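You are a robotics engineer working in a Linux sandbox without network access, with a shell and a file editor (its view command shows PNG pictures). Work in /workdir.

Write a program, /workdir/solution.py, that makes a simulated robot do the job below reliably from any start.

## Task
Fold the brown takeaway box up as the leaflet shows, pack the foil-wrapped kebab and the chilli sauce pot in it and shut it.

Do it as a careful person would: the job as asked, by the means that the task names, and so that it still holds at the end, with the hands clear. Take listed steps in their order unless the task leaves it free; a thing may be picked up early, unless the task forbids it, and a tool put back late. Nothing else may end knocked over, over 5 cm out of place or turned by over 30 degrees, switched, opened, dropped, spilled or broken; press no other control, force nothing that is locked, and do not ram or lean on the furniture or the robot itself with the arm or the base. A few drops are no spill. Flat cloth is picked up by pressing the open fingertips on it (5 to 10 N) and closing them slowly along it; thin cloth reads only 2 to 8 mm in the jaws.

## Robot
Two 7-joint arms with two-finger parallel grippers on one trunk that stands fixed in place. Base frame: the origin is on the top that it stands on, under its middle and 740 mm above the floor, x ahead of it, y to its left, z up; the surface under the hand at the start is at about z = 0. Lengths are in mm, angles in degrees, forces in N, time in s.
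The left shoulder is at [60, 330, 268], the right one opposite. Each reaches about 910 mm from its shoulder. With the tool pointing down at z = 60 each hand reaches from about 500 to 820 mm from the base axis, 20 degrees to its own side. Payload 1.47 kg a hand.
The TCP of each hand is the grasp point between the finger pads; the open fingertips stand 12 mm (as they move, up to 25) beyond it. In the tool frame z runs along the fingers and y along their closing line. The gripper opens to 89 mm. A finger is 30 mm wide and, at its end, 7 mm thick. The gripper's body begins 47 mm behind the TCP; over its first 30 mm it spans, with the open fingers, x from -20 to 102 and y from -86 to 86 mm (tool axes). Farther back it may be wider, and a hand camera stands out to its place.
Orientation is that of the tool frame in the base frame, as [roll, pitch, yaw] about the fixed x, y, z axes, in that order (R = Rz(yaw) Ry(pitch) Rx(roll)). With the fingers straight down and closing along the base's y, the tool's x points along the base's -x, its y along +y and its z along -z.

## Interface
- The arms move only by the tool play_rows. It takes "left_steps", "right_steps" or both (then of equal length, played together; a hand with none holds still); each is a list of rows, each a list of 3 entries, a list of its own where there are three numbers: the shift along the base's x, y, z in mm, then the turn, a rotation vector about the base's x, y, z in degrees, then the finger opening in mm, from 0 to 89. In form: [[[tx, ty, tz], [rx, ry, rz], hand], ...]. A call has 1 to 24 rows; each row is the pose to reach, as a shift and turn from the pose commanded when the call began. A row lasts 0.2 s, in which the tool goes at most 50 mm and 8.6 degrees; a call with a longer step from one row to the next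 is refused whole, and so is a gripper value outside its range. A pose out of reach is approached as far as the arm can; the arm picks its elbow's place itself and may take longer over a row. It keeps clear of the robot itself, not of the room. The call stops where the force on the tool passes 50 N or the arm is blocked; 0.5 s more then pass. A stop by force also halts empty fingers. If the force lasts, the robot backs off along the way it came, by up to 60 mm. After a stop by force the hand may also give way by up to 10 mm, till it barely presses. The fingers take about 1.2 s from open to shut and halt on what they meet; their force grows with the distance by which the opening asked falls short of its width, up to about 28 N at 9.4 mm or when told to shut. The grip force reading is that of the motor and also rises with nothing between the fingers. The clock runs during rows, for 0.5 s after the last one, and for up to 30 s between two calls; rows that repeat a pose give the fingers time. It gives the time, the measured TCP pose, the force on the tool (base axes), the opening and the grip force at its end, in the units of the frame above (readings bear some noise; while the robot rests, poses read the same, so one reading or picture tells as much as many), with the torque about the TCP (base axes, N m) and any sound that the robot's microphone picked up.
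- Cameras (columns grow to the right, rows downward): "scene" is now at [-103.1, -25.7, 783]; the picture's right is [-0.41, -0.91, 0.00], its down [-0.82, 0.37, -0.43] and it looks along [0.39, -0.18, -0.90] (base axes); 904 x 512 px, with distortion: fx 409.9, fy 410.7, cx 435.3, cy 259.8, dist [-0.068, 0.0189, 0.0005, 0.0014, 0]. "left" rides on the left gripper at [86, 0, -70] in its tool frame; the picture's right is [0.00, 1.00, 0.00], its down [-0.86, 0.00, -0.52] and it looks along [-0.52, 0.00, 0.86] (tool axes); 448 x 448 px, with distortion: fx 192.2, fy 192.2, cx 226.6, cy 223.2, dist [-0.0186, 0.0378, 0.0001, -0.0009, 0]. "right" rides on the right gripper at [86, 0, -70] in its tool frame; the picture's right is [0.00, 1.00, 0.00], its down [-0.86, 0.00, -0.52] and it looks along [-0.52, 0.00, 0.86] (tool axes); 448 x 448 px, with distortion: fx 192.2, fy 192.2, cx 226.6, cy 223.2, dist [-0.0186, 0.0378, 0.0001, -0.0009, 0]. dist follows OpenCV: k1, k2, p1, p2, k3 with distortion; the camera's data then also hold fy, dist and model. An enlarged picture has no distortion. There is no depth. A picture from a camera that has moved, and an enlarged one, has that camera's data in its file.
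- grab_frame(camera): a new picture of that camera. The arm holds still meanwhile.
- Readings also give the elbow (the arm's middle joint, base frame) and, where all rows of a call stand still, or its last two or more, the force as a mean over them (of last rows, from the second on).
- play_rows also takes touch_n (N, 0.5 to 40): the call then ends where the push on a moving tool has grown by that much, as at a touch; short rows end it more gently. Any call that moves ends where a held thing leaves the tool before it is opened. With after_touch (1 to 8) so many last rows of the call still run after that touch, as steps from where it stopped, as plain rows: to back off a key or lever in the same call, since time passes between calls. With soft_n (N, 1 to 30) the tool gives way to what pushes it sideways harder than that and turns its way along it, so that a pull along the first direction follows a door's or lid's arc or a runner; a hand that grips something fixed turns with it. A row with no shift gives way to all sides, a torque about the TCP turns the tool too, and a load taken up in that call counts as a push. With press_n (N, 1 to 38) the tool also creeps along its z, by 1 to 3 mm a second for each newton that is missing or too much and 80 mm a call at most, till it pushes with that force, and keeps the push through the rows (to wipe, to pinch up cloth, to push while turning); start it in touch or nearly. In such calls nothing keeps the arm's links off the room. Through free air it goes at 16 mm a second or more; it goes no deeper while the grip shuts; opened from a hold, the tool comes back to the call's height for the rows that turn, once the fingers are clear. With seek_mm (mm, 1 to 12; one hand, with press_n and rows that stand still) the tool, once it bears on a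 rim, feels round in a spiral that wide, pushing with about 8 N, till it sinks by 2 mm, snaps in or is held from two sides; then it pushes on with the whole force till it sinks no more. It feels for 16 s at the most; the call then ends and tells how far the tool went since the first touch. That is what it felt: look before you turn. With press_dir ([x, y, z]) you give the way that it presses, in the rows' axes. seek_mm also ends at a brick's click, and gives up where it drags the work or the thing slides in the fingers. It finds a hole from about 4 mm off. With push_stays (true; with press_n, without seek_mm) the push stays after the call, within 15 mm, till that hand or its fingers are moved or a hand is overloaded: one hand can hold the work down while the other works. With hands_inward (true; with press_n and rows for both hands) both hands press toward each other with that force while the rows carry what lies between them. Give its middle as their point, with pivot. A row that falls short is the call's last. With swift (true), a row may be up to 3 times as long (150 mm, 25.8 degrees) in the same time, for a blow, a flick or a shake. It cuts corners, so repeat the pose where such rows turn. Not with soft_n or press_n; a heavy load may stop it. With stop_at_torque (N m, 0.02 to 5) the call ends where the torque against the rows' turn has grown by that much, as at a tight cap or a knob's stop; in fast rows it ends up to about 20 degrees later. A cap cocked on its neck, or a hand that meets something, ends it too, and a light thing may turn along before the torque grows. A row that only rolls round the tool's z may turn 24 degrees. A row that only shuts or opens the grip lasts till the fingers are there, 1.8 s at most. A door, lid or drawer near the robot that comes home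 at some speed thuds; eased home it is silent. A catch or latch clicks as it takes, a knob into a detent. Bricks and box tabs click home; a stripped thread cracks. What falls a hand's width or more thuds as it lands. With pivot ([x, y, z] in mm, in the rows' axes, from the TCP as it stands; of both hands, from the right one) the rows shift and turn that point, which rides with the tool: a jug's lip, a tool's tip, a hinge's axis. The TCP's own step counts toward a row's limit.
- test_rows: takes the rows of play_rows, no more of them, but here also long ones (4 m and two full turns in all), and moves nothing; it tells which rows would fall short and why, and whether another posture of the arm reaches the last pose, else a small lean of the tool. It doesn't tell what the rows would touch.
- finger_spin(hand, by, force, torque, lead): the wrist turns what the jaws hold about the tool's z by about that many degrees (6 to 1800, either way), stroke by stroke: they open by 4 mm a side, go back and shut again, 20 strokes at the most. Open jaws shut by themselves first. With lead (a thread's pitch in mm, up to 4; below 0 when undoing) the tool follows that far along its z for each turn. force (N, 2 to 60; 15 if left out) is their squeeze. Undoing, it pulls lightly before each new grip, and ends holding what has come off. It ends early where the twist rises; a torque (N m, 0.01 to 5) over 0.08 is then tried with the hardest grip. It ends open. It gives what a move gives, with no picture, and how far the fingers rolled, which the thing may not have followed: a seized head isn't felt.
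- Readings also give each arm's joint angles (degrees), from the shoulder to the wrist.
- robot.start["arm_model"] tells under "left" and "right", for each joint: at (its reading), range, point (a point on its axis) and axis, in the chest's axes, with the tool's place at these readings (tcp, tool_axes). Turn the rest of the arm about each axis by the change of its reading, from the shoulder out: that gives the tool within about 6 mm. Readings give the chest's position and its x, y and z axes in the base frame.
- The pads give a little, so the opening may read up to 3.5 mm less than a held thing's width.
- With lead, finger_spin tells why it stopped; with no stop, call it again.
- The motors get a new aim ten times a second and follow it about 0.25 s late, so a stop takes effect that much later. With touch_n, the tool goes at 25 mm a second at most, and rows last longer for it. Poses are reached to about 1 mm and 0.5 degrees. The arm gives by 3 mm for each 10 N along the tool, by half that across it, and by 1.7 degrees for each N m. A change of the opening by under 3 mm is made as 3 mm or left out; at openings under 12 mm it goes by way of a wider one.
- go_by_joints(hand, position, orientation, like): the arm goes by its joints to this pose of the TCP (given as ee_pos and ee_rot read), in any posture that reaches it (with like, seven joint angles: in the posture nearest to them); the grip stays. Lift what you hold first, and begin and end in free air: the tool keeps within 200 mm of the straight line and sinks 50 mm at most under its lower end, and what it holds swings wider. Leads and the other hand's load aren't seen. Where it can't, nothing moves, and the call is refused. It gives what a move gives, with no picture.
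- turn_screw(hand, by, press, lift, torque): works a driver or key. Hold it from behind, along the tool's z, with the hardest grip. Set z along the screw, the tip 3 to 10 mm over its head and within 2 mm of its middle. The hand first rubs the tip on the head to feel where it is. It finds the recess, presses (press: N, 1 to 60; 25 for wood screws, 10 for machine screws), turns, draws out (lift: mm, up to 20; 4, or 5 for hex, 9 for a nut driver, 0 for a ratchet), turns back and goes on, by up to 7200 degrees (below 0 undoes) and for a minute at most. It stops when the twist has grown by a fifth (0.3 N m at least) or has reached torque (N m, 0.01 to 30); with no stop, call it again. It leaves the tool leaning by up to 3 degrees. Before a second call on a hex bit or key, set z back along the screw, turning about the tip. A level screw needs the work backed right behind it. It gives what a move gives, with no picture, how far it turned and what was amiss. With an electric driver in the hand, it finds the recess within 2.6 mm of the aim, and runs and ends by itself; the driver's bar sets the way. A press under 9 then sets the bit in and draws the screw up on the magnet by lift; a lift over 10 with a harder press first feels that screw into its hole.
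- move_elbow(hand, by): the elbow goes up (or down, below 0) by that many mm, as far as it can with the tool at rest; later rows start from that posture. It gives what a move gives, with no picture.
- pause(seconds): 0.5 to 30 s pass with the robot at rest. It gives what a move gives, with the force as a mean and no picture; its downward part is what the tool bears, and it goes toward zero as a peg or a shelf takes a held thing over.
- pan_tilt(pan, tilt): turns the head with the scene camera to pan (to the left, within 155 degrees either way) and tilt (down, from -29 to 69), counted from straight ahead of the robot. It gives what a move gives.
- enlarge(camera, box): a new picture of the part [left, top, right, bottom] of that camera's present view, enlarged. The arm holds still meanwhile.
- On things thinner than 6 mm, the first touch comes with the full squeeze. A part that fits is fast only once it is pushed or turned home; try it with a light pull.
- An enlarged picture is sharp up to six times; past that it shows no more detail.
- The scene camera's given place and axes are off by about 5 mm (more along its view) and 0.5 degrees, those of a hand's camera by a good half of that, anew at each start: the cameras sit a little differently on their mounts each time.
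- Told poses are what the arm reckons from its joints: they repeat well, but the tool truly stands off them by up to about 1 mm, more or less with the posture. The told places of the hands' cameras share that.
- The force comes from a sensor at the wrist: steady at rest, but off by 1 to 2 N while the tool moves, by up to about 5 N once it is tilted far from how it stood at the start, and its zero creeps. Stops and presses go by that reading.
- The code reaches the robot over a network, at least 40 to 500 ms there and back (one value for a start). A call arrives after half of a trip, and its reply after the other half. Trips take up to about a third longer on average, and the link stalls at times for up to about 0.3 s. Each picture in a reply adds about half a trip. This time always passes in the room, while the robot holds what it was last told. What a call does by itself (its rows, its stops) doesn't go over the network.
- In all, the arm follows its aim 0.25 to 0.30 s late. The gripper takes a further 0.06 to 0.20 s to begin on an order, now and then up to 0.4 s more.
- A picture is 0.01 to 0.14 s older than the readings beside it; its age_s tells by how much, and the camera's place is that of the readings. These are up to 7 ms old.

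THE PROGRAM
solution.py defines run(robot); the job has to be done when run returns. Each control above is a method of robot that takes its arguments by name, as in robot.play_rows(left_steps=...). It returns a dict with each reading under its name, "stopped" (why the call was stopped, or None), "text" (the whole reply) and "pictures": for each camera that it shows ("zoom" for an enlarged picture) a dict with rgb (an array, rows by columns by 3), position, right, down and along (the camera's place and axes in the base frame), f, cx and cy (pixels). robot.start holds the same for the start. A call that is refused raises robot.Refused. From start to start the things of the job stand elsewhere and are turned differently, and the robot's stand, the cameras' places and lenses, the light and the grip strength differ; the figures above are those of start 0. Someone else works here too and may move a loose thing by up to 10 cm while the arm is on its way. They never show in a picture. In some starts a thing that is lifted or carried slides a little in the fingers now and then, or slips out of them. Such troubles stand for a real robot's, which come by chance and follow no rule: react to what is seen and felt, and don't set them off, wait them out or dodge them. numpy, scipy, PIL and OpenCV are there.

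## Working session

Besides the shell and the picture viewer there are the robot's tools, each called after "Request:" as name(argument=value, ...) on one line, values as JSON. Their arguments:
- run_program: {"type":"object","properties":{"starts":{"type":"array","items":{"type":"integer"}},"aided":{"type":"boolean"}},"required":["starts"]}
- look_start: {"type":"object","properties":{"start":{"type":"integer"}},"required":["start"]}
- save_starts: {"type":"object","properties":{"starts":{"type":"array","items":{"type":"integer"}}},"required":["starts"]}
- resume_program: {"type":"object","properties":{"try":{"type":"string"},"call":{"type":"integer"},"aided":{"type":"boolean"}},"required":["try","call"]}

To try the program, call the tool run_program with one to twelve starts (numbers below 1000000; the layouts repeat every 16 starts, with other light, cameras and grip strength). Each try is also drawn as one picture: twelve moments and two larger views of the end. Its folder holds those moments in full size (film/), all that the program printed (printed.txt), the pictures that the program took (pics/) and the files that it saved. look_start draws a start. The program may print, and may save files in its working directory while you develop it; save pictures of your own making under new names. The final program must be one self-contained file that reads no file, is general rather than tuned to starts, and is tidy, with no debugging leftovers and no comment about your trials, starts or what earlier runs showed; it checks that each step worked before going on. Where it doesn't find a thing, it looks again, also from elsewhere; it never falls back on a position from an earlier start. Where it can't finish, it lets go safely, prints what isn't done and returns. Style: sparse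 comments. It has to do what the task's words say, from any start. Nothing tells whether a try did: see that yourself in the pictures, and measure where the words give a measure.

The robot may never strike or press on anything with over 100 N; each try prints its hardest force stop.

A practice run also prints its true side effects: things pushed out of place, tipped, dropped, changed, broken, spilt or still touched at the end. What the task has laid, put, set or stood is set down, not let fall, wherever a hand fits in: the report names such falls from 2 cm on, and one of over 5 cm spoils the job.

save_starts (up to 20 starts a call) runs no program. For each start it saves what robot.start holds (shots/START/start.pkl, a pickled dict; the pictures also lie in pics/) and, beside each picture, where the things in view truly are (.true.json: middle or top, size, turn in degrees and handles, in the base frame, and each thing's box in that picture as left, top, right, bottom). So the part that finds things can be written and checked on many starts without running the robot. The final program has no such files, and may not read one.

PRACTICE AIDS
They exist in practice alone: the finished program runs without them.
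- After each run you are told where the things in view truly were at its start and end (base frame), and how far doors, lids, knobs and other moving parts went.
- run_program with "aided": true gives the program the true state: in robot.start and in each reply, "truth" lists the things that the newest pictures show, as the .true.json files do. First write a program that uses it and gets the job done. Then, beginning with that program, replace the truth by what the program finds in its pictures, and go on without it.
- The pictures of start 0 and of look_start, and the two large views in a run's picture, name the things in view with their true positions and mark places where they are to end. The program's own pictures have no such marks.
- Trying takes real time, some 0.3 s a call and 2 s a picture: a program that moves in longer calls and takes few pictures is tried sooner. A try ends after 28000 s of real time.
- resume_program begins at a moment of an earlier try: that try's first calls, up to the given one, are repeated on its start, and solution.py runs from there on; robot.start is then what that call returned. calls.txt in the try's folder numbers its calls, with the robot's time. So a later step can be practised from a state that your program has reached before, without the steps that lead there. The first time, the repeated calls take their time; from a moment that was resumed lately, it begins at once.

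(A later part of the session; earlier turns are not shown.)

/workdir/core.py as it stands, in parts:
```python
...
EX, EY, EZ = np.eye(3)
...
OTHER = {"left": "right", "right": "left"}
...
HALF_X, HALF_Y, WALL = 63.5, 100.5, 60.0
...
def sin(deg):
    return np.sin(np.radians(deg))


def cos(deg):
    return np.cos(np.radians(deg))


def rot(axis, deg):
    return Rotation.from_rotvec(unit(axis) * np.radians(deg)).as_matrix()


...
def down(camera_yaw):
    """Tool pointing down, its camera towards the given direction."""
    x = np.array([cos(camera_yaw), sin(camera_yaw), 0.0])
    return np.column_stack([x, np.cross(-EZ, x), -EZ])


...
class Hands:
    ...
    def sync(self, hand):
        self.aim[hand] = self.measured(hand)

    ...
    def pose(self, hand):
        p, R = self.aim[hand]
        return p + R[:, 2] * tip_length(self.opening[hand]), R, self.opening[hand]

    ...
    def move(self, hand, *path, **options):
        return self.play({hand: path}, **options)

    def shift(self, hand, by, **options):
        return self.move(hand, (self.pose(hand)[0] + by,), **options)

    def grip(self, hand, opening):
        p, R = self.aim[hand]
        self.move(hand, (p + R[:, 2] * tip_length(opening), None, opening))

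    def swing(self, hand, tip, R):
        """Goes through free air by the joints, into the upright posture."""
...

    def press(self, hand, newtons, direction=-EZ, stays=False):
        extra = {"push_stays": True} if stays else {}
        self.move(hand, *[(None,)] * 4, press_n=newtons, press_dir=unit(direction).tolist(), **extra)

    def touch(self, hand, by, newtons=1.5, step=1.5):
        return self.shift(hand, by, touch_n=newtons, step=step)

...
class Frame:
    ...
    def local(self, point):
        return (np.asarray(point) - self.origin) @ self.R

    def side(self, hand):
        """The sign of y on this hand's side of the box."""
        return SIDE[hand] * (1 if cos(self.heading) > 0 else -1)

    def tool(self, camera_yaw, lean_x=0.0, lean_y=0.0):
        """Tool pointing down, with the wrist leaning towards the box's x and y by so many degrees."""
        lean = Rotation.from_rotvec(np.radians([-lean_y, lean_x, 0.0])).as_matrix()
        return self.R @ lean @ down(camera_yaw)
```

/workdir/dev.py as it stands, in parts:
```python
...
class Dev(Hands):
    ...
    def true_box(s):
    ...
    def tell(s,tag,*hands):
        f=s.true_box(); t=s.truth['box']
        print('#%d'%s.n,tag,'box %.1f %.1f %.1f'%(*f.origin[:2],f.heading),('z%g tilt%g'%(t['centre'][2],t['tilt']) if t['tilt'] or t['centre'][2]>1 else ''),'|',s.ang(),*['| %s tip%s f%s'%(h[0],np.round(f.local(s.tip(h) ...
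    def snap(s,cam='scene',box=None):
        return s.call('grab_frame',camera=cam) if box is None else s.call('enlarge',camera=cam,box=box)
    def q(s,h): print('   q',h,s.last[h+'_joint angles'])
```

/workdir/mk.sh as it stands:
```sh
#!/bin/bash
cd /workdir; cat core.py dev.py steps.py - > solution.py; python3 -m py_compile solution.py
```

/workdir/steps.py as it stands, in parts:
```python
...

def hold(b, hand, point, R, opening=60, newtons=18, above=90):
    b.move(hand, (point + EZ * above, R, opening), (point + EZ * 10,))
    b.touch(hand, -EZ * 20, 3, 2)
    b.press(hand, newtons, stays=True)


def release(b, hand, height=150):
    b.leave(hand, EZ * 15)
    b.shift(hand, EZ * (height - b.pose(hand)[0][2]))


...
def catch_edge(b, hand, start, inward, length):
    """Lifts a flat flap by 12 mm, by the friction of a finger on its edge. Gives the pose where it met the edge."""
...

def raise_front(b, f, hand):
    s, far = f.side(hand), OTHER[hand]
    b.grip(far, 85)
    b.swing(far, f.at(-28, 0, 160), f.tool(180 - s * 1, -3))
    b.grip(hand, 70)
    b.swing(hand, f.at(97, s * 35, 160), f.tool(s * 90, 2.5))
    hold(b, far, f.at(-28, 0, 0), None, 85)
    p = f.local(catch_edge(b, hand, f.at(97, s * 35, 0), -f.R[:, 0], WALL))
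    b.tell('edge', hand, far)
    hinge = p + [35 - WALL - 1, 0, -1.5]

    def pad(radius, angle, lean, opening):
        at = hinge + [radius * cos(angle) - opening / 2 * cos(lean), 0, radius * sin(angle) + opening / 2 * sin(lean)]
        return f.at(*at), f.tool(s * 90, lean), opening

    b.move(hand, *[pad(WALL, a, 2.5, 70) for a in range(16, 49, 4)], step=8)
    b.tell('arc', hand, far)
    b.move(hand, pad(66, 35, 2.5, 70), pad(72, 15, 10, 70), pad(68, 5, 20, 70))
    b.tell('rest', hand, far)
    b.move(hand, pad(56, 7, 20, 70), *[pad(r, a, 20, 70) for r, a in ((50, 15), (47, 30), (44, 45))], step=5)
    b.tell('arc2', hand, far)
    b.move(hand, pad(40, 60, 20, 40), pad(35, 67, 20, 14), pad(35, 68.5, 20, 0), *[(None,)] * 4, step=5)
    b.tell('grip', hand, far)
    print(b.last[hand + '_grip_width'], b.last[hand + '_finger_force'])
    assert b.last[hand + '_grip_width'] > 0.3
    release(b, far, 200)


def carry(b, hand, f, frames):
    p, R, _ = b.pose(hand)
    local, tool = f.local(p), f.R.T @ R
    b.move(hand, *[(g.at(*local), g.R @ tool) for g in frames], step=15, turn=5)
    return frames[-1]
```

```bash
cd /workdir && sed -n 22,36p runs/022_start1/calls.txt | cut -c1-330
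```

```text
22 45.6 s play_rows
23 48.4 s play_rows
24 50.9 s play_rows
25 52.0 s play_rows
26 53.1 s play_rows
27 55.1 s play_rows
28 58.9 s play_rows
29 62.5 s play_rows
30 67.5 s play_rows
31 72.4 s play_rows
32 77.2 s play_rows
33 80.3 s play_rows
34 82.3 s play_rows
35 83.7 s play_rows
36 84.9 s play_rows
```

View /workdir/runs/022_start1/pics/038_scene.png

```text
The path /workdir/runs/022_start1/pics/038_scene.png does not exist. Please provide a valid path.
```

```bash
cd /workdir && ls runs/022_start1/pics; grep -n "def true_box" -A14 dev.py | head -5; cat run.py
```

```text
000_left.json
000_left.png
000_right.json
000_right.png
000_scene.json
000_scene.png
050_scene.json
050_scene.png
14:    def true_box(s):
15-        t=s.truth['box']; a=t['yaw']-90; c=np.array(t['centre'][:2],float)
16-        L=[(0,0)]; W=[c]
17-        for n,p in PIV.items():
18-            if n in s.truth: L.append(p); W.append(s.truth[n]['pivot'][:2])
def run(robot):
    b=Dev(robot); f=b.true_box(); hand='left'; far='right'; s=f.side(hand)
    k=b.truth['foil-wrapped kebab']
    shift_kebab(b,far,np.array(k['centre']),k['yaw'],np.array([290,-340,0]),90)
    print(b.truth['foil-wrapped kebab'])
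    raise_front(b,f,hand)
    b.move(far,(np.array([330,-400,220]),down(-60)))
    f=b.true_box()
    goal=Frame(295,10,-180*s)
    fr=[Frame(270,10,f.heading)]+[Frame(270+25*t,10,f.heading+(goal.heading-f.heading)*t) for t in np.linspace(0,1,19)[1:]]
    f=carry(b,hand,f,fr)
    b.tell('turned',hand); b.q(hand)
    t=f.side(far)
    hold(b,far,f.at(0,t*200,0),f.tool(t*90),80)
    b.tell('held',hand,far)
    b.move(hand,(None,None,50),(None,),(None,))
    b.move(hand,(b.pose(hand)[0]+f.R@[15,0,0],None,70),(b.pose(hand)[0]+f.R@[15,0,100],))
    b.tell('free',hand,far)
    b.snap()
```

```bash
cd /workdir && python3 - <<'EOF'
s=open('steps.py').read()
old=s[s.index("def raise_front("):s.index("def carry(")]
new='''def raise_front(b, f, hand):
    s, far = f.side(hand), OTHER[hand]
    b.grip(far, 85)
    b.swing(far, f.at(-28, 0, 160), f.tool(180 - s * 1, -3))
    b.grip(hand, 0)
    b.swing(hand, f.at(139, s * 35, 160), f.tool(s * 90, -1))
    hold(b, far, f.at(-28, 0, 0), None, 85)
    p = f.local(catch_edge(b, hand, f.at(139, s * 35, 0), -f.R[:, 0], WALL))
    b.tell('edge', hand, far)
    hinge = p - [7 + WALL, 0, 0]

    def pad(radius, angle, lean, opening):
        at = hinge + [radius * cos(angle) - opening / 2 * cos(lean), 0, radius * sin(angle) + opening / 2 * sin(lean)]
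        return f.at(*at), f.tool(s * 90, lean), opening

    b.move(hand, *[(f.at(*(hinge + [7 + (WALL - 1) * cos(a), 0, (WALL - 1) * sin(a)])),) for a in range(16, 49, 4)], step=8)
    b.tell('arc', hand, far)
    b.move(hand, pad(80, 35, 2.5, 0), pad(85, 22, 10, 0))
    b.sync(hand)
    b.move(hand, pad(80, 22, 20, 55), pad(70, 4, 20, 55))
    b.tell('rest', hand, far)
    b.move(hand, pad(56, 6, 20, 55), *[pad(r, a, 20, 55) for r, a in ((50, 15), (47, 30), (44, 45))], step=5)
    b.tell('arc2', hand, far)
    b.move(hand, pad(40, 60, 20, 35), pad(35, 67, 20, 14), pad(35, 70, 20, 0), *[(None,)] * 4, step=5)
    b.tell('grip', hand, far)
    assert b.last[hand + '_grip_width'] > 0.3
    release(b, far, 200)


def wall_pose(f, side, y, radius, angle, lean, reach=0.0):
    """The finger's leading corner on the outside of the front (side 1) or back wall."""
    corner = np.array([HALF_X + radius * cos(angle) + sin(angle), y, 1 + radius * sin(angle) - cos(angle)])
    tip = corner + 15 * np.array([cos(lean), 0, -sin(lean)]) - reach * np.array([sin(lean), 0, cos(lean)])
    return f.at(side * tip[0], y, tip[2]), f.tool(90 - side * 90, side * lean), 0


def raise_back(b, f, hand):
    y = -f.side(hand) * 20
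    b.move(hand, (f.at(-200, y, 150), f.tool(180, -20), 0), (wall_pose(f, -1, y, 255, 0, 20, 22)[0] + EZ * 100,),
           wall_pose(f, -1, y, 255, 0, 20, 22))
    b.touch(hand, f.R[:, 0] * 25, 2, 1.5)
    b.tell('tuck', hand); b.q(hand)
    for th in ((3, 6, 10, 15), (20, 25, 30, 35, 40), (45, 50, 55, 60, 65), (70, 75, 80, 85, 90)):
        b.move(hand, *[wall_pose(f, -1, y, 236 - min(a, 40) / 10, a, 20 + a * 22 / 90, 22) for a in th], step=15)
        b.tell(th[-1], hand)
    b.move(hand, wall_pose(f, -1, y, 48, 92, 42), step=15)
    b.tell('slid', hand); b.q(hand)
    for th in ((100, 110, 120), (130, 140), (150,), (155,), (160,)):
        b.move(hand, *[wall_pose(f, -1, y, 48, a, 42 - (a - 92) * 0.55) for a in th], step=8)
        b.tell(th[-1], hand)
    b.move(hand, *[wall_pose(f, -1, y, 48, a, min(55, 42 - (a - 92) * 0.55)) for a in range(150, 60, -10)], step=10)
    b.tell('back', hand)


'''
s=s.replace(old,new)
open('steps.py','w').write(s)
r=open('run.py').read()
r=r.replace("    b.snap()\n","    raise_back(b,f,hand)\n    b.snap()\n")
open('run.py','w').write(r)
EOF
./mk.sh < run.py
```

```text
(no output)
```

Request:
run_program(starts=[1], aided=true)

```text
start 1: the program crashed; ended at 96 s after 40 calls; force stops 0; side effects: tk box right inner is still touched; picture: runs/023_start1/film.png
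truly, at the start (base frame, mm): brown takeaway box middle [207.0, 136.0, 1.0], turned 91.0 degrees; foil-wrapped kebab middle [280.0, -190.0, 15.0], turned 116.0 degrees; brown takeaway box inside top [203.0, 136.0, 2.0], turned 91.0 degrees; chilli sauce pot middle [213.0, 473.0, 14.0], turned -95.0 degrees; pickle pot middle [85.0, 490.0, 14.0], turned 90.0 degrees; brown takeaway box left front ear middle [302.0, 12.0, 1.0], turned to -0.0 degrees (shut 90.0, open 0.0); brown takeaway box front wall middle [300.0, 139.0, 1.0], turned to 0.0 degrees (shut 90.0, open 0.0); brown takeaway box left outer wall middle [210.0, 6.0, 1.0], turned to 0.0 degrees (shut 90.0, open 0.0); brown takeaway box left wall top middle [211.0, -27.0, 1.0], turned to 0.0 degrees (shut 90.0, open 0.0); garlic sauce pot middle [285.0, 490.0, 14.0], turned 90.0 degrees; brown takeaway box left inner wall middle [212.0, -59.0, 1.0], turned to 0.0 degrees (shut 90.0, open 0.0); brown takeaway box right front ear middle [295.0, 266.0, 1.0], turned to -0.0 degrees (shut 90.0, open 0.0); brown takeaway box right outer wall middle [203.0, 267.0, 1.0], turned to 0.0 degrees (shut 90.0, open 0.0); brown takeaway box left back ear middle [118.0, 7.0, 1.0], turned to 0.0 degrees (shut 90.0, open 0.0); brown takeaway box back wall middle [113.0, 134.0, 1.0], turned to -0.0 degrees (shut 90.0, open 0.0); brown takeaway box right wall top middle [203.0, 300.0, 1.0], turned to 0.0 degrees (shut 90.0, open 0.0)
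truly, at the end (base frame, mm): brown takeaway box middle [294.0, 9.0, 2.0], turned -90.0 degrees; foil-wrapped kebab middle [292.0, -340.0, 15.0], turned -90.0 degrees; brown takeaway box inside top [298.0, 9.0, 3.0], turned -90.0 degrees; chilli sauce pot middle [213.0, 473.0, 14.0], turned -95.0 degrees; brown takeaway box right inner wall middle [294.0, -186.0, 1.0], turned to 0.6 degrees (shut 90.0, open 0.0); brown takeaway box right wall top middle [294.0, -154.0, 1.0], turned to 0.0 degrees (shut 90.0, open 0.0); brown takeaway box right outer wall middle [294.0, -122.0, 1.0], turned to -0.7 degrees (shut 90.0, open 0.0); brown takeaway box right front ear middle [208.0, -118.0, 19.0], turned to -0.0 degrees (shut 90.0, open 0.0); brown takeaway box right back ear middle [386.0, -118.0, 1.0], turned to 0.1 degrees (shut 90.0, open 0.0); brown takeaway box tuck flap middle [569.0, 9.0, -4.0], turned to -0.0 degrees (shut 90.0, open 0.0); brown takeaway box lid middle [480.0, 9.0, -1.0], turned to -0.4 degrees (shut 90.0, open 0.0); brown takeaway box right lid wing middle [482.0, -107.0, -1.0], turned to 0.1 degrees (shut 90.0, open 0.0); brown takeaway box left lid wing middle [483.0, 124.0, -1.0], turned to 0.2 degrees (shut 90.0, open 0.0); brown takeaway box front wall middle [207.0, 9.0, 20.0], turned to 37.7 degrees (shut 90.0, open 0.0); brown takeaway box back wall middle [388.0, 9.0, 1.0], turned to -1.1 degrees (shut 90.0, open 0.0); brown takeaway box left back ear middle [386.0, 136.0, 1.0], turned to 0.2 degrees (shut 90.0, open 0.0)
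truly, parts that move: brown takeaway box left front ear turns from 90 (shut) to 0 (open) degrees: -0 at the start, -0 to -0 on the way, -0 at the end; brown takeaway box front wall turns from 90 (shut) to 0 (open) degrees: 0 at the start, 0 to 70.8 on the way, 37.7 at the end; brown takeaway box left outer wall turns from 90 (shut) to 0 (open) degrees: 0 at the start, 0 to 0.2 on the way, 0.2 at the end; brown takeaway box left wall top turns from 90 (shut) to 0 (open) degrees: 0 at the start, 0 to 0 on the way, -0 at the end; brown takeaway box left inner wall turns from 90 (shut) to 0 (open) degrees: 0 at the start, 0 to 0 on the way, -0 at the end; brown takeaway box right front ear turns from 90 (shut) to 0 (open) degrees: -0 at the start, -0 to -0 on the way, -0 at the end; brown takeaway box right outer wall turns from 90 (shut) to 0 (open) degrees: 0 at the start, -0.8 to 0.1 on the way, -0.7 at the end; brown takeaway box left back ear turns from 90 (shut) to 0 (open) degrees: 0 at the start, 0 to 0.2 on the way, 0.2 at the end
e box 206.0 137.0 1.7  | front=12 | l tip[127.6, 34.0, 12.1] f[7.7, 2.8, -0.3] | r tip[-27.1, 1.0, 0.0] f[-1.5, -5.1, 18.0]
#21 arc box 205.8 137.0 1.7  | front=47 | l tip[108.3, 33.3, 44.8] f[4.8, 1.4, 2.0] | r tip[-27.0, 1.0, 0.0] f[-1.8, -4.8, 17.9]
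#23 rest box 205.8 137.0 1.7  | front=19 | l tip[106.9, 33.2, 14.8] f[0.7, -0.1, -0.3] | r tip[-27.0, 1.0, 0.0] f[-1.4, -4.7, 18.0]
#24 arc2 box 205.8 137.4 1.6  | front=52 | l tip[68.7, 33.5, 41.8] f[3.4, -0.9, -0.2] | r tip[-27.0, 0.7, 0.0] f[-1.5, -5.0, 17.9]
#25 grip box 205.8 137.4 1.6  | front=71 | l tip[75.0, 33.3, 34.7] f[3.4, 1.3, 2.1] | r tip[-27.0, 0.7, 0.0] f[-1.3, -4.8, 17.7]
   [26] stopped in row 2 (right hand): the held thing left the tool; the commanded pose is now the measured one
#33 turned box 294.2 9.0 -180.0 z2 tilt0 | front=69 | l tip[75.9, 33.5, 34.7] f[0.1, -0.5, 0.6]
   q left [42.9, 1.9, 29.4, 149.0, -43.0, 29.8, 20.2]
#36 held box 294.2 9.0 -180.0 z2 tilt0 | front=70 | l tip[75.8, 33.5, 34.4] f[0.1, -0.4, 0.3] | r tip[-1.9, 197.9, -0.7] f[3.6, 2.1, 18.3]
#38 free box 294.2 9.0 -180.0 z2 tilt0 | front=38 | l tip[91.0, 33.5, 134.6] f[0.2, -0.1, 0.2] | r tip[-1.9, 197.9, -0.7] f[3.5, 2.4, 18.1]
   [40] left hand out of reach, approached as far as the arm can: row 9 (row 9: the arm is stretched; short by 27.0 mm and 0.0 degrees)
Traceback (most recent call last):
  File "solution.py", line 400, in run
    raise_back(b,f,hand)
    ~~~~~~~~~~^^^^^^^^^^
  File "solution.py", line 360, in raise_back
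    b.move(hand, (f.at(-200, y, 150), f.tool(180, -20), 0), (wall_pose(f, -1, y, 255, 0, 20, 22)[0] + EZ * 100,),
    ~~~~~~^^^^^^^^^^^^^^^^^^^^^^^^^^^^^^^^^^^^^^^^^^^^^^^^^^^^^^^^^^^^^^^^^^^^^^^^^^^^^^^^^^^^^^^^^^^^^^^^^^^^^^^
  File "solution.py", line 190, in move
    return self.play({hand: path}, **options)
           ~~~~~~~~~^^^^^^^^^^^^^^^^^^^^^^^^^
  File "solution.py", line 185, in play
    raise Failed("the arm stopped: " + (stopped or reply["text"].split("out of reach")[1][:160]))
<run_path>.Failed: the arm stopped: , approached as far as the arm can: row 9 (row 9: the arm is stretched; short by 27.0 mm and 0.0 degrees)
right_ee_pos: [296.3, -188.8, 15.3]
right_ee_rot: [179
```

```bash
cd /workdir && python3 - <<'EOF'
s=open('steps.py').read()
old=s[s.index("def wall_pose("):s.index("def carry(")]
new='''def wall_pose(f, side, y, radius, angle, lean, reach=0.0, lean_y=0.0):
    """The finger's leading corner on the outside of the front (side 1) or back wall."""
    corner = f.at(side * (HALF_X + radius * cos(angle) + sin(angle)), y, 1 + radius * sin(angle) - cos(angle))
    R = f.R @ rot(EY, side * lean) @ rot(EX, -lean_y) @ down(90 - side * 90)
    return corner + 15 * R[:, 0] + reach * R[:, 2], R, 0


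def raise_back(b, f, hand):
    y, ly = 0, f.side(hand) * 20
    start = wall_pose(f, -1, y, 252, 0, 12, 22, ly)
    b.move(hand, (f.at(-200, y, 120), start[1], 0), (start[0] + EZ * 70,), start)
    b.touch(hand, f.R[:, 0] * 22, 2, 1.5)
    b.tell('tuck', hand); b.q(hand)
    for th in ((3, 6, 10, 15), (20, 25, 30, 35, 40), (45, 50, 55, 60, 65), (70, 75, 80, 85, 90)):
        b.move(hand, *[wall_pose(f, -1, y, 236 - min(a, 40) / 10, a, 12 + a / 3, 22, ly * (1 - a / 90)) for a in th], step=15)
        b.tell(th[-1], hand)
    b.move(hand, wall_pose(f, -1, y, 48, 92, 42), step=15)
    b.tell('slid', hand); b.q(hand)
    for th in ((100, 110, 120), (130, 140), (150,), (155,), (160,)):
        b.move(hand, *[wall_pose(f, -1, y, 48, a, 42 - (a - 92) * 0.55) for a in th], step=8)
        b.tell(th[-1], hand)
    b.move(hand, *[wall_pose(f, -1, y, 48, a, min(55, 42 - (a - 92) * 0.55)) for a in range(150, 60, -10)], step=10)
    b.tell('back', hand)


'''
s=s.replace(old,new)
open('steps.py','w').write(s)
EOF
./mk.sh <<'EOF'
def run(robot):
    b=Dev(robot); f=b.true_box(); hand='left'; far='right'; s=f.side(hand)
    b.opening[far]=80
    raise_back(b,f,hand)
    b.snap()
EOF
```

```text
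(no output)
```

Request:
resume_program(try="023_start1", call=38, aided=true)

```text
start 1: the program ran to its end; ended at 119 s after 15 calls; force stops 0; side effects: tk box right dust is still touched; tk box right inner is still touched; picture: runs/024_start1/film.png
truly, at the start (base frame, mm): brown takeaway box middle [207.0, 136.0, 1.0], turned 91.0 degrees; foil-wrapped kebab middle [280.0, -190.0, 15.0], turned 116.0 degrees; brown takeaway box inside top [203.0, 136.0, 2.0], turned 91.0 degrees; chilli sauce pot middle [213.0, 473.0, 14.0], turned -95.0 degrees; pickle pot middle [85.0, 490.0, 14.0], turned 90.0 degrees; brown takeaway box left front ear middle [302.0, 12.0, 1.0], turned to -0.0 degrees (shut 90.0, open 0.0); brown takeaway box front wall middle [300.0, 139.0, 1.0], turned to 0.0 degrees (shut 90.0, open 0.0); brown takeaway box left outer wall middle [210.0, 6.0, 1.0], turned to 0.0 degrees (shut 90.0, open 0.0); brown takeaway box left wall top middle [211.0, -27.0, 1.0], turned to 0.0 degrees (shut 90.0, open 0.0); garlic sauce pot middle [285.0, 490.0, 14.0], turned 90.0 degrees; brown takeaway box left inner wall middle [212.0, -59.0, 1.0], turned to 0.0 degrees (shut 90.0, open 0.0); brown takeaway box right front ear middle [295.0, 266.0, 1.0], turned to -0.0 degrees (shut 90.0, open 0.0); brown takeaway box right outer wall middle [203.0, 267.0, 1.0], turned to 0.0 degrees (shut 90.0, open 0.0); brown takeaway box left back ear middle [118.0, 7.0, 1.0], turned to 0.0 degrees (shut 90.0, open 0.0); brown takeaway box back wall middle [113.0, 134.0, 1.0], turned to -0.0 degrees (shut 90.0, open 0.0); brown takeaway box right wall top middle [203.0, 300.0, 1.0], turned to 0.0 degrees (shut 90.0, open 0.0)
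truly, at the end (base frame, mm): brown takeaway box middle [289.0, 10.0, 1.0], turned -89.0 degrees; foil-wrapped kebab middle [292.0, -340.0, 15.0], turned -90.0 degrees; brown takeaway box inside top [293.0, 10.0, 2.0], turned -89.0 degrees; chilli sauce pot middle [213.0, 473.0, 14.0], turned -95.0 degrees; brown takeaway box right inner wall middle [294.0, -185.0, 1.0], turned to 0.5 degrees (shut 90.0, open 0.0); brown takeaway box right wall top middle [293.0, -153.0, 1.0], turned to -0.5 degrees (shut 90.0, open 0.0); brown takeaway box right outer wall middle [292.0, -121.0, 1.0], turned to -0.0 degrees (shut 90.0, open 0.0); brown takeaway box back wall middle [334.0, 11.0, 25.0], turned to 126.5 degrees (shut 90.0, open 0.0); brown takeaway box right back ear middle [339.0, -116.0, 24.0], turned to -0.8 degrees (shut 90.0, open 0.0); brown takeaway box right front ear middle [206.0, -119.0, 18.0], turned to -0.0 degrees (shut 90.0, open 0.0); brown takeaway box right lid wing middle [279.0, -106.0, 99.0], turned to 3.2 degrees (shut 90.0, open 0.0); brown takeaway box lid middle [278.0, 9.0, 98.0], turned to 1.6 degrees (shut 90.0, open 0.0); brown takeaway box left back ear middle [332.0, 138.0, 24.0], turned to -0.8 degrees (shut 90.0, open 0.0); brown takeaway box left lid wing middle [274.0, 125.0, 100.0], turned to 0.2 degrees (shut 90.0, open 0.0); brown takeaway box left outer wall middle [285.0, 141.0, 1.0], turned to 0.0 degrees (shut 90.0, open 0.0); brown takeaway box front wall middle [202.0, 8.0, 19.0], turned to 37.6 degrees (shut 90.0, open 0.0)
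truly, parts that move: brown takeaway box left front ear turns from 90 (shut) to 0 (open) degrees: -0 at the start, -0 to -0 on the way, -0 at the end; brown takeaway box front wall turns from 90 (shut) to 0 (open) degrees: 0 at the start, 0 to 70.8 on the way, 37.6 at the end; brown takeaway box left outer wall turns from 90 (shut) to 0 (open) degrees: 0 at the start, 0 to 0.2 on the way, 0 at the end; brown takeaway box left wall top turns from 90 (shut) to 0 (open) degrees: 0 at the start, 0 to 0 on the way, -0 at the end; brown takeaway box left inner wall turns from 90 (shut) to 0 (open) degrees: 0 at the start, 0 to 0 on the way, -0 at the end; brown takeaway box right front ear turns from 90 (shut) to 0 (open) degrees: -0 at the start, -0 to -0 on the way, -0 at the end; brown takeaway box right outer wall turns from 90 (shut) to 0 (open) degrees: 0 at the start, -0.8 to 0.1 on the way, -0 at the end; brown takeaway box left back ear turns from 90 (shut) to 0 (open) degrees: 0 at the start, -10.6 to 0.2 on the way, -0.8 at the end
#3 tuck box 293.7 9.0 -179.9 z2 tilt0 | front=38 | l tip[-314.5, 7.8, -23.5] f[-1.1, -0.1, 0.1]
   q left [23.8, 52.7, -0.8, 78.2, 29.2, 55.8, 7.3]
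#4 15 box 291.3 9.5 -179.5  | back=7 front=38 lid=9 tuckflap=4 | l tip[-303.5, 8.8, 37.6] f[-4.2, 0.1, 0.2]
#5 40 box 291.3 9.5 -179.5  | back=28 front=38 lid=14 tuckflap=4 | l tip[-249.6, 7.1, 123.5] f[-1.5, 0.1, -0.3]
#6 65 box 291.3 9.5 -179.5  | back=56 front=38 lid=12 tuckflap=4 | l tip[-165.7, 4.4, 184.2] f[-1.2, 0.3, -0.6]
#7 90 box 291.3 9.5 -179.5  | back=85 front=38 lid=10 tuckflap=3 | l tip[-63.9, 1.1, 206.8] f[-1.2, 0.6, 0.1]
#8 slid box 291.4 9.3 -179.2  | back=87 | l tip[-77.8, 1.3, 39.1] f[-2.6, 0.6, -0.2]
   q left [33.3, 38.4, 0.2, 94.7, 21.6, 84.2, 24.0]
#9 120 box 290.1 9.7 -178.9  | back=112 lid=-4 Rlidwing=-6 | l tip[-59.5, 2.3, 37.5] f[-3.7, 1.5, 0.7]
#10 140 box 289.6 9.6 -178.6  | back=132 front=38 lid=-5 Rlidwing=-13 | l tip[-47.9, 3.1, 30.2] f[-3.9, 0.9, 1.5]
#11 150 box 289.4 9.6 -178.6  | back=141 front=38 Lbackear=-2 Rbackear=-2 | l tip[-44.4, 2.9, 26.1] f[-3.6, 0.5, 3.6]
#12 155 box 289.4 9.6 -178.6  | back=144 front=38 Lbackear=-6 Rbackear=-6 | l tip[-43.2, 3.2, 24.3] f[-4.2, -1.0, 6.0]
#13 160 box 289.4 9.6 -178.6  | back=147 front=38 Lbackear=-11 Rbackear=-11 | l tip[-42.7, 3.0, 23.1] f[-5.0, -0.5, 8.8]
#14 back box 288.6 9.8 -178.6  | back=126 front=38 lid=2 Rlidwing=3 | l tip[-95.6, 3.2, 33.9] f[-0.9, 0.4, -0.2]
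```

```bash
cd /workdir && python3 - <<'EOF'
s=open('steps.py').read()
old=s[s.index("def wall_pose("):s.index("def carry(")]
new='''def wall_pose(f, side, y, radius, angle, lean, reach=0.0, lean_y=0.0):
    """The finger's leading corner on the outside of the front (side 1) or back wall."""
    corner = f.at(side * (HALF_X + radius * cos(angle) + sin(angle)), y, 1 + radius * sin(angle) - cos(angle))
    R = f.R @ rot(EY, side * lean) @ rot(EX, -lean_y) @ down(180)
    return corner - side * 15 * R[:, 0] + reach * R[:, 2], R, 0


def overfold_front(b, f, hand, y):
    start = wall_pose(f, 1, y, 68, 22, 12)
    b.move(hand, (start[0] + EZ * 90, start[1], 0), start)
    b.move(hand, *[wall_pose(f, 1, y, 50, a, 12) for a in (35, 50, 65, 80, 95)],
           *[wall_pose(f, 1, y, 50, a, 12 - (a - 95) * 0.2) for a in (110, 120, 130, 140)], step=10)
    b.tell('f140', hand)
    for a in (146, 150, 154):
        b.move(hand, wall_pose(f, 1, y, 50, a, 2), step=4)
        b.tell(a, hand)
    b.move(hand, *[wall_pose(f, 1, y, 50, a, 5) for a in range(140, 60, -10)], step=10)
    b.shift(hand, EZ * 70)
    b.tell('front done', hand)


def raise_back(b, f, hand, y):
    ly = f.side(hand) * 20
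    start = wall_pose(f, -1, 0, 250, 0, 12, 22, ly)
    b.move(hand, (f.at(-200, 0, 120), start[1], 0), (start[0] + EZ * 70,), start)
    b.touch(hand, f.R[:, 0] * 22, 1.5, 1.5)
    b.tell('tuck', hand)
    r = -f.local(b.tip(hand) - 22 * start[1][:, 2] - 15 * start[1][:, 0])[0] - HALF_X
    print('r', r)
    b.move(hand, *[wall_pose(f, -1, 0, r - 0.5 - min(a, 40) / 10, a, 12 + a / 3, 22, ly * (1 - a / 90)) for a in range(3, 91, 3)], step=15)
    b.tell('90', hand)
    b.move(hand, wall_pose(f, -1, y, 50, 92, 42), step=15)
    b.tell('slid', hand)
    for th in ((100, 110, 120), (130, 140), (146,), (150,), (154,)):
        b.move(hand, *[wall_pose(f, -1, y, 50, a, 42 - (a - 92) * 0.55) for a in th], step=8)
        b.tell(th[-1], hand)
    b.move(hand, *[wall_pose(f, -1, y, 50, a, min(52, 42 - (a - 92) * 0.55)) for a in range(140, 60, -10)], step=10)
    b.tell('back', hand)


def ear_pose(f, side, t, angle, radius, lean_x, lean_y, z=30):
    """The finger on the outside of the ear of the front (side 1) or back wall, at the box's end t."""
    inward = radius * sin(angle) - 14 * cos(angle)
    along = radius * cos(angle) + 15 * sin(angle)
    return f.at(side * (HALF_X + 4 - inward), t * (98.5 + along), z), f.tool(t * 90, lean_x, t * lean_y), 0


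def fold_ears(b, f, hand):
    t = f.side(hand)
    start = ear_pose(f, -1, t, -12, 46, 0, 40)
    b.move(hand, (f.at(-150, t * 150, 60), start[1]), start)
    for th in ((0, 15, 30, 45), (60, 75, 90), (105, 120), (135, 145)):
        b.move(hand, *[ear_pose(f, -1, t, a, 46 - a / 25, max(0, a - 60) * 0.15, 40 - max(0, a - 90) * 0.3) for a in th], step=10)
        b.tell(th[-1], hand)
    b.move(hand, *[ear_pose(f, -1, t, a, 42, 10, 30) for a in (120, 95)], (f.at(-15, t * 150, 35),), (f.at(0, t * 150, 90),), step=15)
    b.tell('ear', hand)
    start = ear_pose(f, 1, t, -20, 44, 0, 0)
    b.move(hand, (start[0] + EZ * 60, start[1]), start)
    for th in ((0, 15, 30, 45), (60, 75, 90), (105, 120), (135, 145)):
        b.move(hand, *[ear_pose(f, 1, t, a, 42, 0, a / 14) for a in th], step=10)
        b.tell(th[-1], hand)
    b.move(hand, *[ear_pose(f, 1, t, a, 42, 0, 8) for a in (120, 95)], (f.at(15, t * 150, 35),), (f.at(0, t * 160, 90),), step=15)
    b.tell('ear', hand)


'''
s=s.replace(old,new)
s=s.replace("b.press(hand, newtons, stays=True)","b.press(hand, newtons, stays=True, **options)").replace("newtons=18, above=90)","newtons=18, above=90, **options)")
open('steps.py','w').write(s)
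s=open('core.py').read()
s=s.replace('''stays=False):
        extra = {"push_stays": True} if stays else {}
''','''stays=False, **extra):
        if stays:
            extra["push_stays"] = True
''')
open('core.py','w').write(s)
EOF
./mk.sh <<'EOF'
def run(robot):
    b=Dev(robot); f=b.true_box(); hand='left'; far='right'; s=f.side(hand)
    b.opening[hand]=0; b.opening[far]=85
    t=f.side(far)
    hold(b,far,f.at(0,t*203,0),f.tool(t*90,0,t*14),88,26,soft_n=2)
    b.tell('held',hand,far); b.q(far)
    b.move(hand,(None,None,30),(None,),(None,))
    b.move(hand,(b.pose(hand)[0]+f.R@[22,0,0],None,50),(b.pose(hand)[0]+f.R@[35,0,60],))
    f=b.true_box()
    overfold_front(b,f,hand,t*45)
    f=b.true_box()
    raise_back(b,f,hand,t*45)
    f=b.true_box()
    fold_ears(b,f,hand)
    b.tell('end',far)
    b.snap()
EOF
```

```text
(no output)
```

Request:
resume_program(try="023_start1", call=33, aided=true)

```text
start 1: the program ran to its end; ended at 158 s after 37 calls; force stops 0; side effects: tk box right inner is still touched; picture: runs/025_start1/film.png
truly, at the start (base frame, mm): brown takeaway box middle [207.0, 136.0, 1.0], turned 91.0 degrees; foil-wrapped kebab middle [280.0, -190.0, 15.0], turned 116.0 degrees; brown takeaway box inside top [203.0, 136.0, 2.0], turned 91.0 degrees; chilli sauce pot middle [213.0, 473.0, 14.0], turned -95.0 degrees; pickle pot middle [85.0, 490.0, 14.0], turned 90.0 degrees; brown takeaway box left front ear middle [302.0, 12.0, 1.0], turned to -0.0 degrees (shut 90.0, open 0.0); brown takeaway box front wall middle [300.0, 139.0, 1.0], turned to 0.0 degrees (shut 90.0, open 0.0); brown takeaway box left outer wall middle [210.0, 6.0, 1.0], turned to 0.0 degrees (shut 90.0, open 0.0); brown takeaway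 box left wall top middle [211.0, -27.0, 1.0], turned to 0.0 degrees (shut 90.0, open 0.0); garlic sauce pot middle [285.0, 490.0, 14.0], turned 90.0 degrees; brown takeaway box left inner wall middle [212.0, -59.0, 1.0], turned to 0.0 degrees (shut 90.0, open 0.0); brown takeaway box right front ear middle [295.0, 266.0, 1.0], turned to -0.0 degrees (shut 90.0, open 0.0); brown takeaway box right outer wall middle [203.0, 267.0, 1.0], turned to 0.0 degrees (shut 90.0, open 0.0); brown takeaway box left back ear middle [118.0, 7.0, 1.0], turned to 0.0 degrees (shut 90.0, open 0.0); brown takeaway box back wall middle [113.0, 134.0, 1.0], turned to -0.0 degrees (shut 90.0, open 0.0); brown takeaway box right wall top middle [203.0, 300.0, 1.0], turned to 0.0 degrees (shut 90.0, open 0.0)
truly, at the end (base frame, mm): brown takeaway box middle [318.0, 3.0, 1.0], turned -96.0 degrees; foil-wrapped kebab middle [292.0, -340.0, 15.0], turned -90.0 degrees; brown takeaway box inside top [322.0, 2.0, 2.0], turned -96.0 degrees; chilli sauce pot middle [213.0, 473.0, 14.0], turned -95.0 degrees; brown takeaway box right inner wall middle [298.0, -191.0, 1.0], turned to 0.2 degrees (shut 90.0, open 0.0); brown takeaway box right wall top middle [301.0, -160.0, 1.0], turned to -0.2 degrees (shut 90.0, open 0.0); brown takeaway box right outer wall middle [305.0, -127.0, 1.0], turned to -0.0 degrees (shut 90.0, open 0.0); brown takeaway box left front ear middle [268.0, 135.0, 30.0], turned to 8.9 degrees (shut 90.0, open 0.0); brown takeaway box right front ear middle [236.0, -116.0, 29.0], turned to -3.1 degrees (shut 90.0, open 0.0); brown takeaway box right back ear middle [380.0, -131.0, 27.0], turned to -1.0 degrees (shut 90.0, open 0.0); brown takeaway box left wall top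 middle [334.0, 165.0, 1.0], turned to 1.2 degrees (shut 90.0, open 0.0); brown takeaway box left inner wall middle [338.0, 197.0, 2.0], turned to 1.2 degrees (shut 90.0, open 0.0); brown takeaway box left outer wall middle [331.0, 133.0, 1.0], turned to 0.0 degrees (shut 90.0, open 0.0); brown takeaway box left back ear middle [378.0, 104.0, 38.0], turned to 73.6 degrees (shut 90.0, open 0.0); brown takeaway box left lid wing middle [441.0, 106.0, 116.0], turned to 0.2 degrees (shut 90.0, open 0.0); brown takeaway box right lid wing middle [418.0, -123.0, 116.0], turned to 0.1 degrees (shut 90.0, open 0.0)
truly, parts that move: brown takeaway box left front ear turns from 90 (shut) to 0 (open) degrees: -0 at the start, -14.3 to 24.3 on the way, 8.9 at the end; brown takeaway box front wall turns from 90 (shut) to 0 (open) degrees: 0 at the start, 0 to 149.1 on the way, 109.2 at the end; brown takeaway box left outer wall turns from 90 (shut) to 0 (open) degrees: 0 at the start, -10.2 to 0.2 on the way, 0 at the end; brown takeaway box left wall top turns from 90 (shut) to 0 (open) degrees: 0 at the start, 0 to 4.8 on the way, 1.2 at the end; brown takeaway box left inner wall turns from 90 (shut) to 0 (open) degrees: 0 at the start, 0 to 3.1 on the way, 1.2 at the end; brown takeaway box right front ear turns from 90 (shut) to 0 (open) degrees: -0 at the start, -14.3 to -0 on the way, -3.1 at the end; brown takeaway box right outer wall turns from 90 (shut) to 0 (open) degrees: 0 at the start, -1.5 to 2.4 on the way, -0 at the end; brown takeaway box left back ear turns from 90 (shut) to 0 (open) degrees: 0 at the start, -9.8 to 136.9 on the way, 73.6 at the end
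7, -0.1, 0.2]
r 239.59007665719537
#16 90 box 292.7 9.0 -179.9  | back=85 front=82 lid=11 Rfrontear=-3 tuckflap=3 | l tip[-62.6, 0.5, 208.7] f[-1.4, 0.5, -0.1]
#17 slid box 292.7 9.0 -179.9 z2 tilt0 | back=89 front=82 Rfrontear=-3 | l tip[-76.3, 45.3, 40.6] f[-2.8, 0.0, -0.2]
#18 120 box 292.7 9.0 -179.9  | back=118 front=82 Rfrontear=-3 | l tip[-55.1, 44.7, 37.3] f[-2.6, 0.9, 0.3]
#19 140 box 292.7 9.0 -179.9  | back=138 front=82 lid=2 Rfrontear=-3 | l tip[-42.4, 44.7, 30.0] f[-2.6, 0.0, 1.0]
#20 146 box 292.7 9.0 -179.9  | back=142 front=82 Lbackear=-3 lid=2 Rbackear=-3 Rfrontear=-3 | l tip[-41.1, 45.3, 27.7] f[-3.8, 0.3, 2.1]
#21 150 box 292.7 9.0 -179.9  | back=144 front=82 Lbackear=-6 lid=2 Rbackear=-6 Rfrontear=-3 | l tip[-40.1, 45.2, 26.3] f[-3.5, -1.4, 4.2]
#22 154 box 292.7 9.0 -179.9  | back=146 front=82 Lbackear=-10 lid=2 Rbackear=-10 Rfrontear=-3 | l tip[-39.1, 45.7, 25.2] f[-5.2, -0.6, 5.2]
#23 back box 292.7 9.0 -179.9  | back=74 front=82 Rfrontear=-3 | l tip[-92.5, 45.1, 35.0] f[-0.9, 0.3, -0.3]
#26 45 box 292.7 9.0 -179.7  | Lbackear=37 Lfrontear=-3 Rfrontear=-3 | l tip[-47.6, -140.4, 29.3] f[-1.3, -1.0, 0.0]
#27 90 box 292.6 8.9 -179.8  | back=89 Lbackear=85 Lfrontear=-3 Rfrontear=-3 | l tip[-25.5, -113.9, 29.0] f[-0.8, -0.8, 0.5]
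#28 120 box 292.6 8.9 -179.8  | back=82 Lbackear=117 Lfrontear=-3 Rfrontear=-3 | l tip[-24.9, -91.1, 29.2] f[-0.5, -0.2, 0.5]
#29 145 box 292.6 8.9 -179.8  | back=72 Lbackear=137 Lfrontear=-3 Rfrontear=-3 | l tip[-33.6, -74.5, 28.9] f[-0.5, -0.7, 0.6]
#30 ear box 292.7 9.0 -179.7  | Lbackear=74 Lfrontear=-3 Rfrontear=-3 | l tip[-0.9, -150.3, 89.2] f[-0.5, -0.2, 0.4]
#32 45 box 293.9 9.0 -180.0 z4 tilt2 | front=109 Lbackear=74 Lfrontear=24 Linner=2 Louter=-7 Lwalltop=3 Rfrontear=-3 Router=2 | l tip[48.9, -140.4, 29.1] f[1.5, -2.6, 0.8]
#33 90 box 314.1 3.8 -185.1 z5 tilt2 | front=115 Lbackear=74 Lfrontear=24 Linner=3 Louter=-10 Lwalltop=5 Rfrontear=-3 Router=2 | l tip[57.7, -116.5, 29.1] f[3.0, -4.8, 1.2]
#34 120 box 318.0 2.8 -185.8 z2 tilt1 | back=66 front=118 Lbackear=74 Lfrontear=7 Louter=-3 Rfrontear=-3 | l tip[58.8, -90.9, 29.9] f[1.0, -0.3, 1.7]
#35 145 box 318.0 2.8 -185.8 z2 tilt0 | back=66 front=109 Lbackear=74 Lfrontear=7 Rfrontear=-3 | l tip[65.0, -73.2, 29.2] f[0.7, -0.8, 1.2]
#36 ear box 318.0 3.0 -185.7  | Lbackear=74 Lfrontear=9 Rfrontear=-3 | l tip[41.6, -163.2, 89.7] f[-0.2, -0.0, 0.2]
#36 end box 318.0 3.0 -185.7  | Lbackear=74 Lfrontear=9 Rfrontear=-3 | r tip[4.0, 198.8, 1.6] f[2.4, 0.3, 25.6]
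```

```bash
cd /workdir && head -12 runs/025_start1/printed.txt | cut -c1-220; python3 - <<'EOF'
s=open('steps.py').read()
old=s[s.index("    start = ear_pose(f, 1, t, -20, 44, 0, 0)"):s.index("def carry(")]
new='''    def front(angle, radius=44, z=11):
        inward = radius * sin(angle) - 15 * cos(angle)
        along = radius * cos(angle) + 15 * sin(angle)
        return f.at(HALF_X + 1 - inward, t * (98.5 + along), z), f.tool(180 + t * np.clip(angle, 0, 130)), 0

    b.move(hand, front(-20, 44, 90), front(-20))
    for th in ((0, 15, 30), (45, 60), (75, 90), (105, 120), (135, 145)):
        b.move(hand, *[front(a) for a in th], step=10)
        b.tell(th[-1], hand)
    b.move(hand, front(120), front(95), front(65), front(60, 60, 90), step=15)
    b.tell('ear', hand)


'''
s=s.replace(old,new).replace("lean_x, lean_y, z=30)","lean_x, lean_y, z=22)")
open('steps.py','w').write(s)
EOF
./mk.sh <<'EOF'
def run(robot):
    b=Dev(robot); f=b.true_box(); hand='left'; far='right'; s=f.side(hand)
    b.opening[hand]=0; b.opening[far]=88
    fold_ears(b,f,hand)
    t=f.side(hand)
    b.move(hand,(f.at(0,t*250,120),f.tool(t*90,0,-t*1)))
    release(b,far,110)
    b.move(far,(f.at(5,-t*55,110),f.tool(-t*90,0,-t*15),50))
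    hold(b,far,f.at(5,-t*55,0),None,50,22,soft_n=2)
    b.tell('held',far)
    f=b.true_box()
    start=f.at(0,t*248,0); inward=-t*f.R[:,1]
    b.move(hand, (start + EZ * 30,), (start + EZ * 9,))
    b.touch(hand, -EZ * 15, 2, 1)
    b.touch(hand, inward * 18, 2.5, 1)
    b.tell('edge',hand); b.q(hand)
    b.press(hand, 3.5, inward)
    b.tell('push',hand)
    p = b.pose(hand)[0]; L=123
    for zs in ((2,4,6),(8,10,12),(15,18,21),(24,27,30),(34,38,42),(46,50,54),(58,62,66),(70,74,78)):
        b.move(hand, *[(p + inward * (0.5+z/40 + L - np.sqrt(L ** 2 - z * z)) + EZ * z,) for z in zs])
        b.tell(zs[-1],hand)
    b.shift(hand,-inward*40)
    b.tell('off',hand)
    b.snap()
EOF
```

```text
#3 held box 294.2 9.0 -180.0 z2 tilt0 | front=70 | l tip[75.7, 33.5, 34.8] f[-0.3, 0.0, 0.0] | r tip[-0.8, 202.4, 3.6] f[-1.6, -1.0, 14.6]
   q right [23.8, -7.5, 6.9, 169.9, 49.7, 16.8, 72.9]
#7 f140 box 294.4 9.0 -180.2  | front=139 | l tip[40.8, 45.6, 33.3] f[1.8, -0.8, 1.2]
#8 146 box 294.6 9.0 -180.2  | front=143 Lfrontear=-5 Rfrontear=-5 | l tip[38.5, 45.5, 30.5] f[2.3, -0.7, 3.9]
#9 150 box 294.6 9.0 -180.2  | front=146 Lfrontear=-9 Rfrontear=-9 | l tip[36.6, 45.6, 28.3] f[3.3, -1.2, 6.0]
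#10 154 box 294.6 9.0 -180.2  | front=149 Lfrontear=-14 Rfrontear=-14 | l tip[35.4, 45.4, 26.3] f[4.2, -1.1, 7.5]
#12 front done box 294.6 9.0 -180.2  | front=82 Lfrontear=-3 Rfrontear=-3 | l tip[97.3, 45.4, 116.4] f[0.1, -0.6, 0.0]
#14 tuck box 294.3 9.0 -180.1  | front=82 Rfrontear=-3 | l tip[-313.8, 8.5, -22.6] f[-0.7, -0.1, 0.2]
r 239.59007665719537
#16 90 box 292.7 9.0 -179.9  | back=85 front=82 lid=11 Rfrontear=-3 tuckflap=3 | l tip[-62.6, 0.5, 208.7] f[-1.4, 0.5, -0.1]
#17 slid box 292.7 9.0 -179.9 z2 tilt0 | back=89 front=82 Rfrontear=-3 | l tip[-76.3, 45.3, 40.6] f[-2.8, 0.0, -0.2]
#18 120 box 292.7 9.0 -179.9  | back=118 front=82 Rfrontear=-3 | l tip[-55.1, 44.7, 37.3] f[-2.6, 0.9, 0.3]
```

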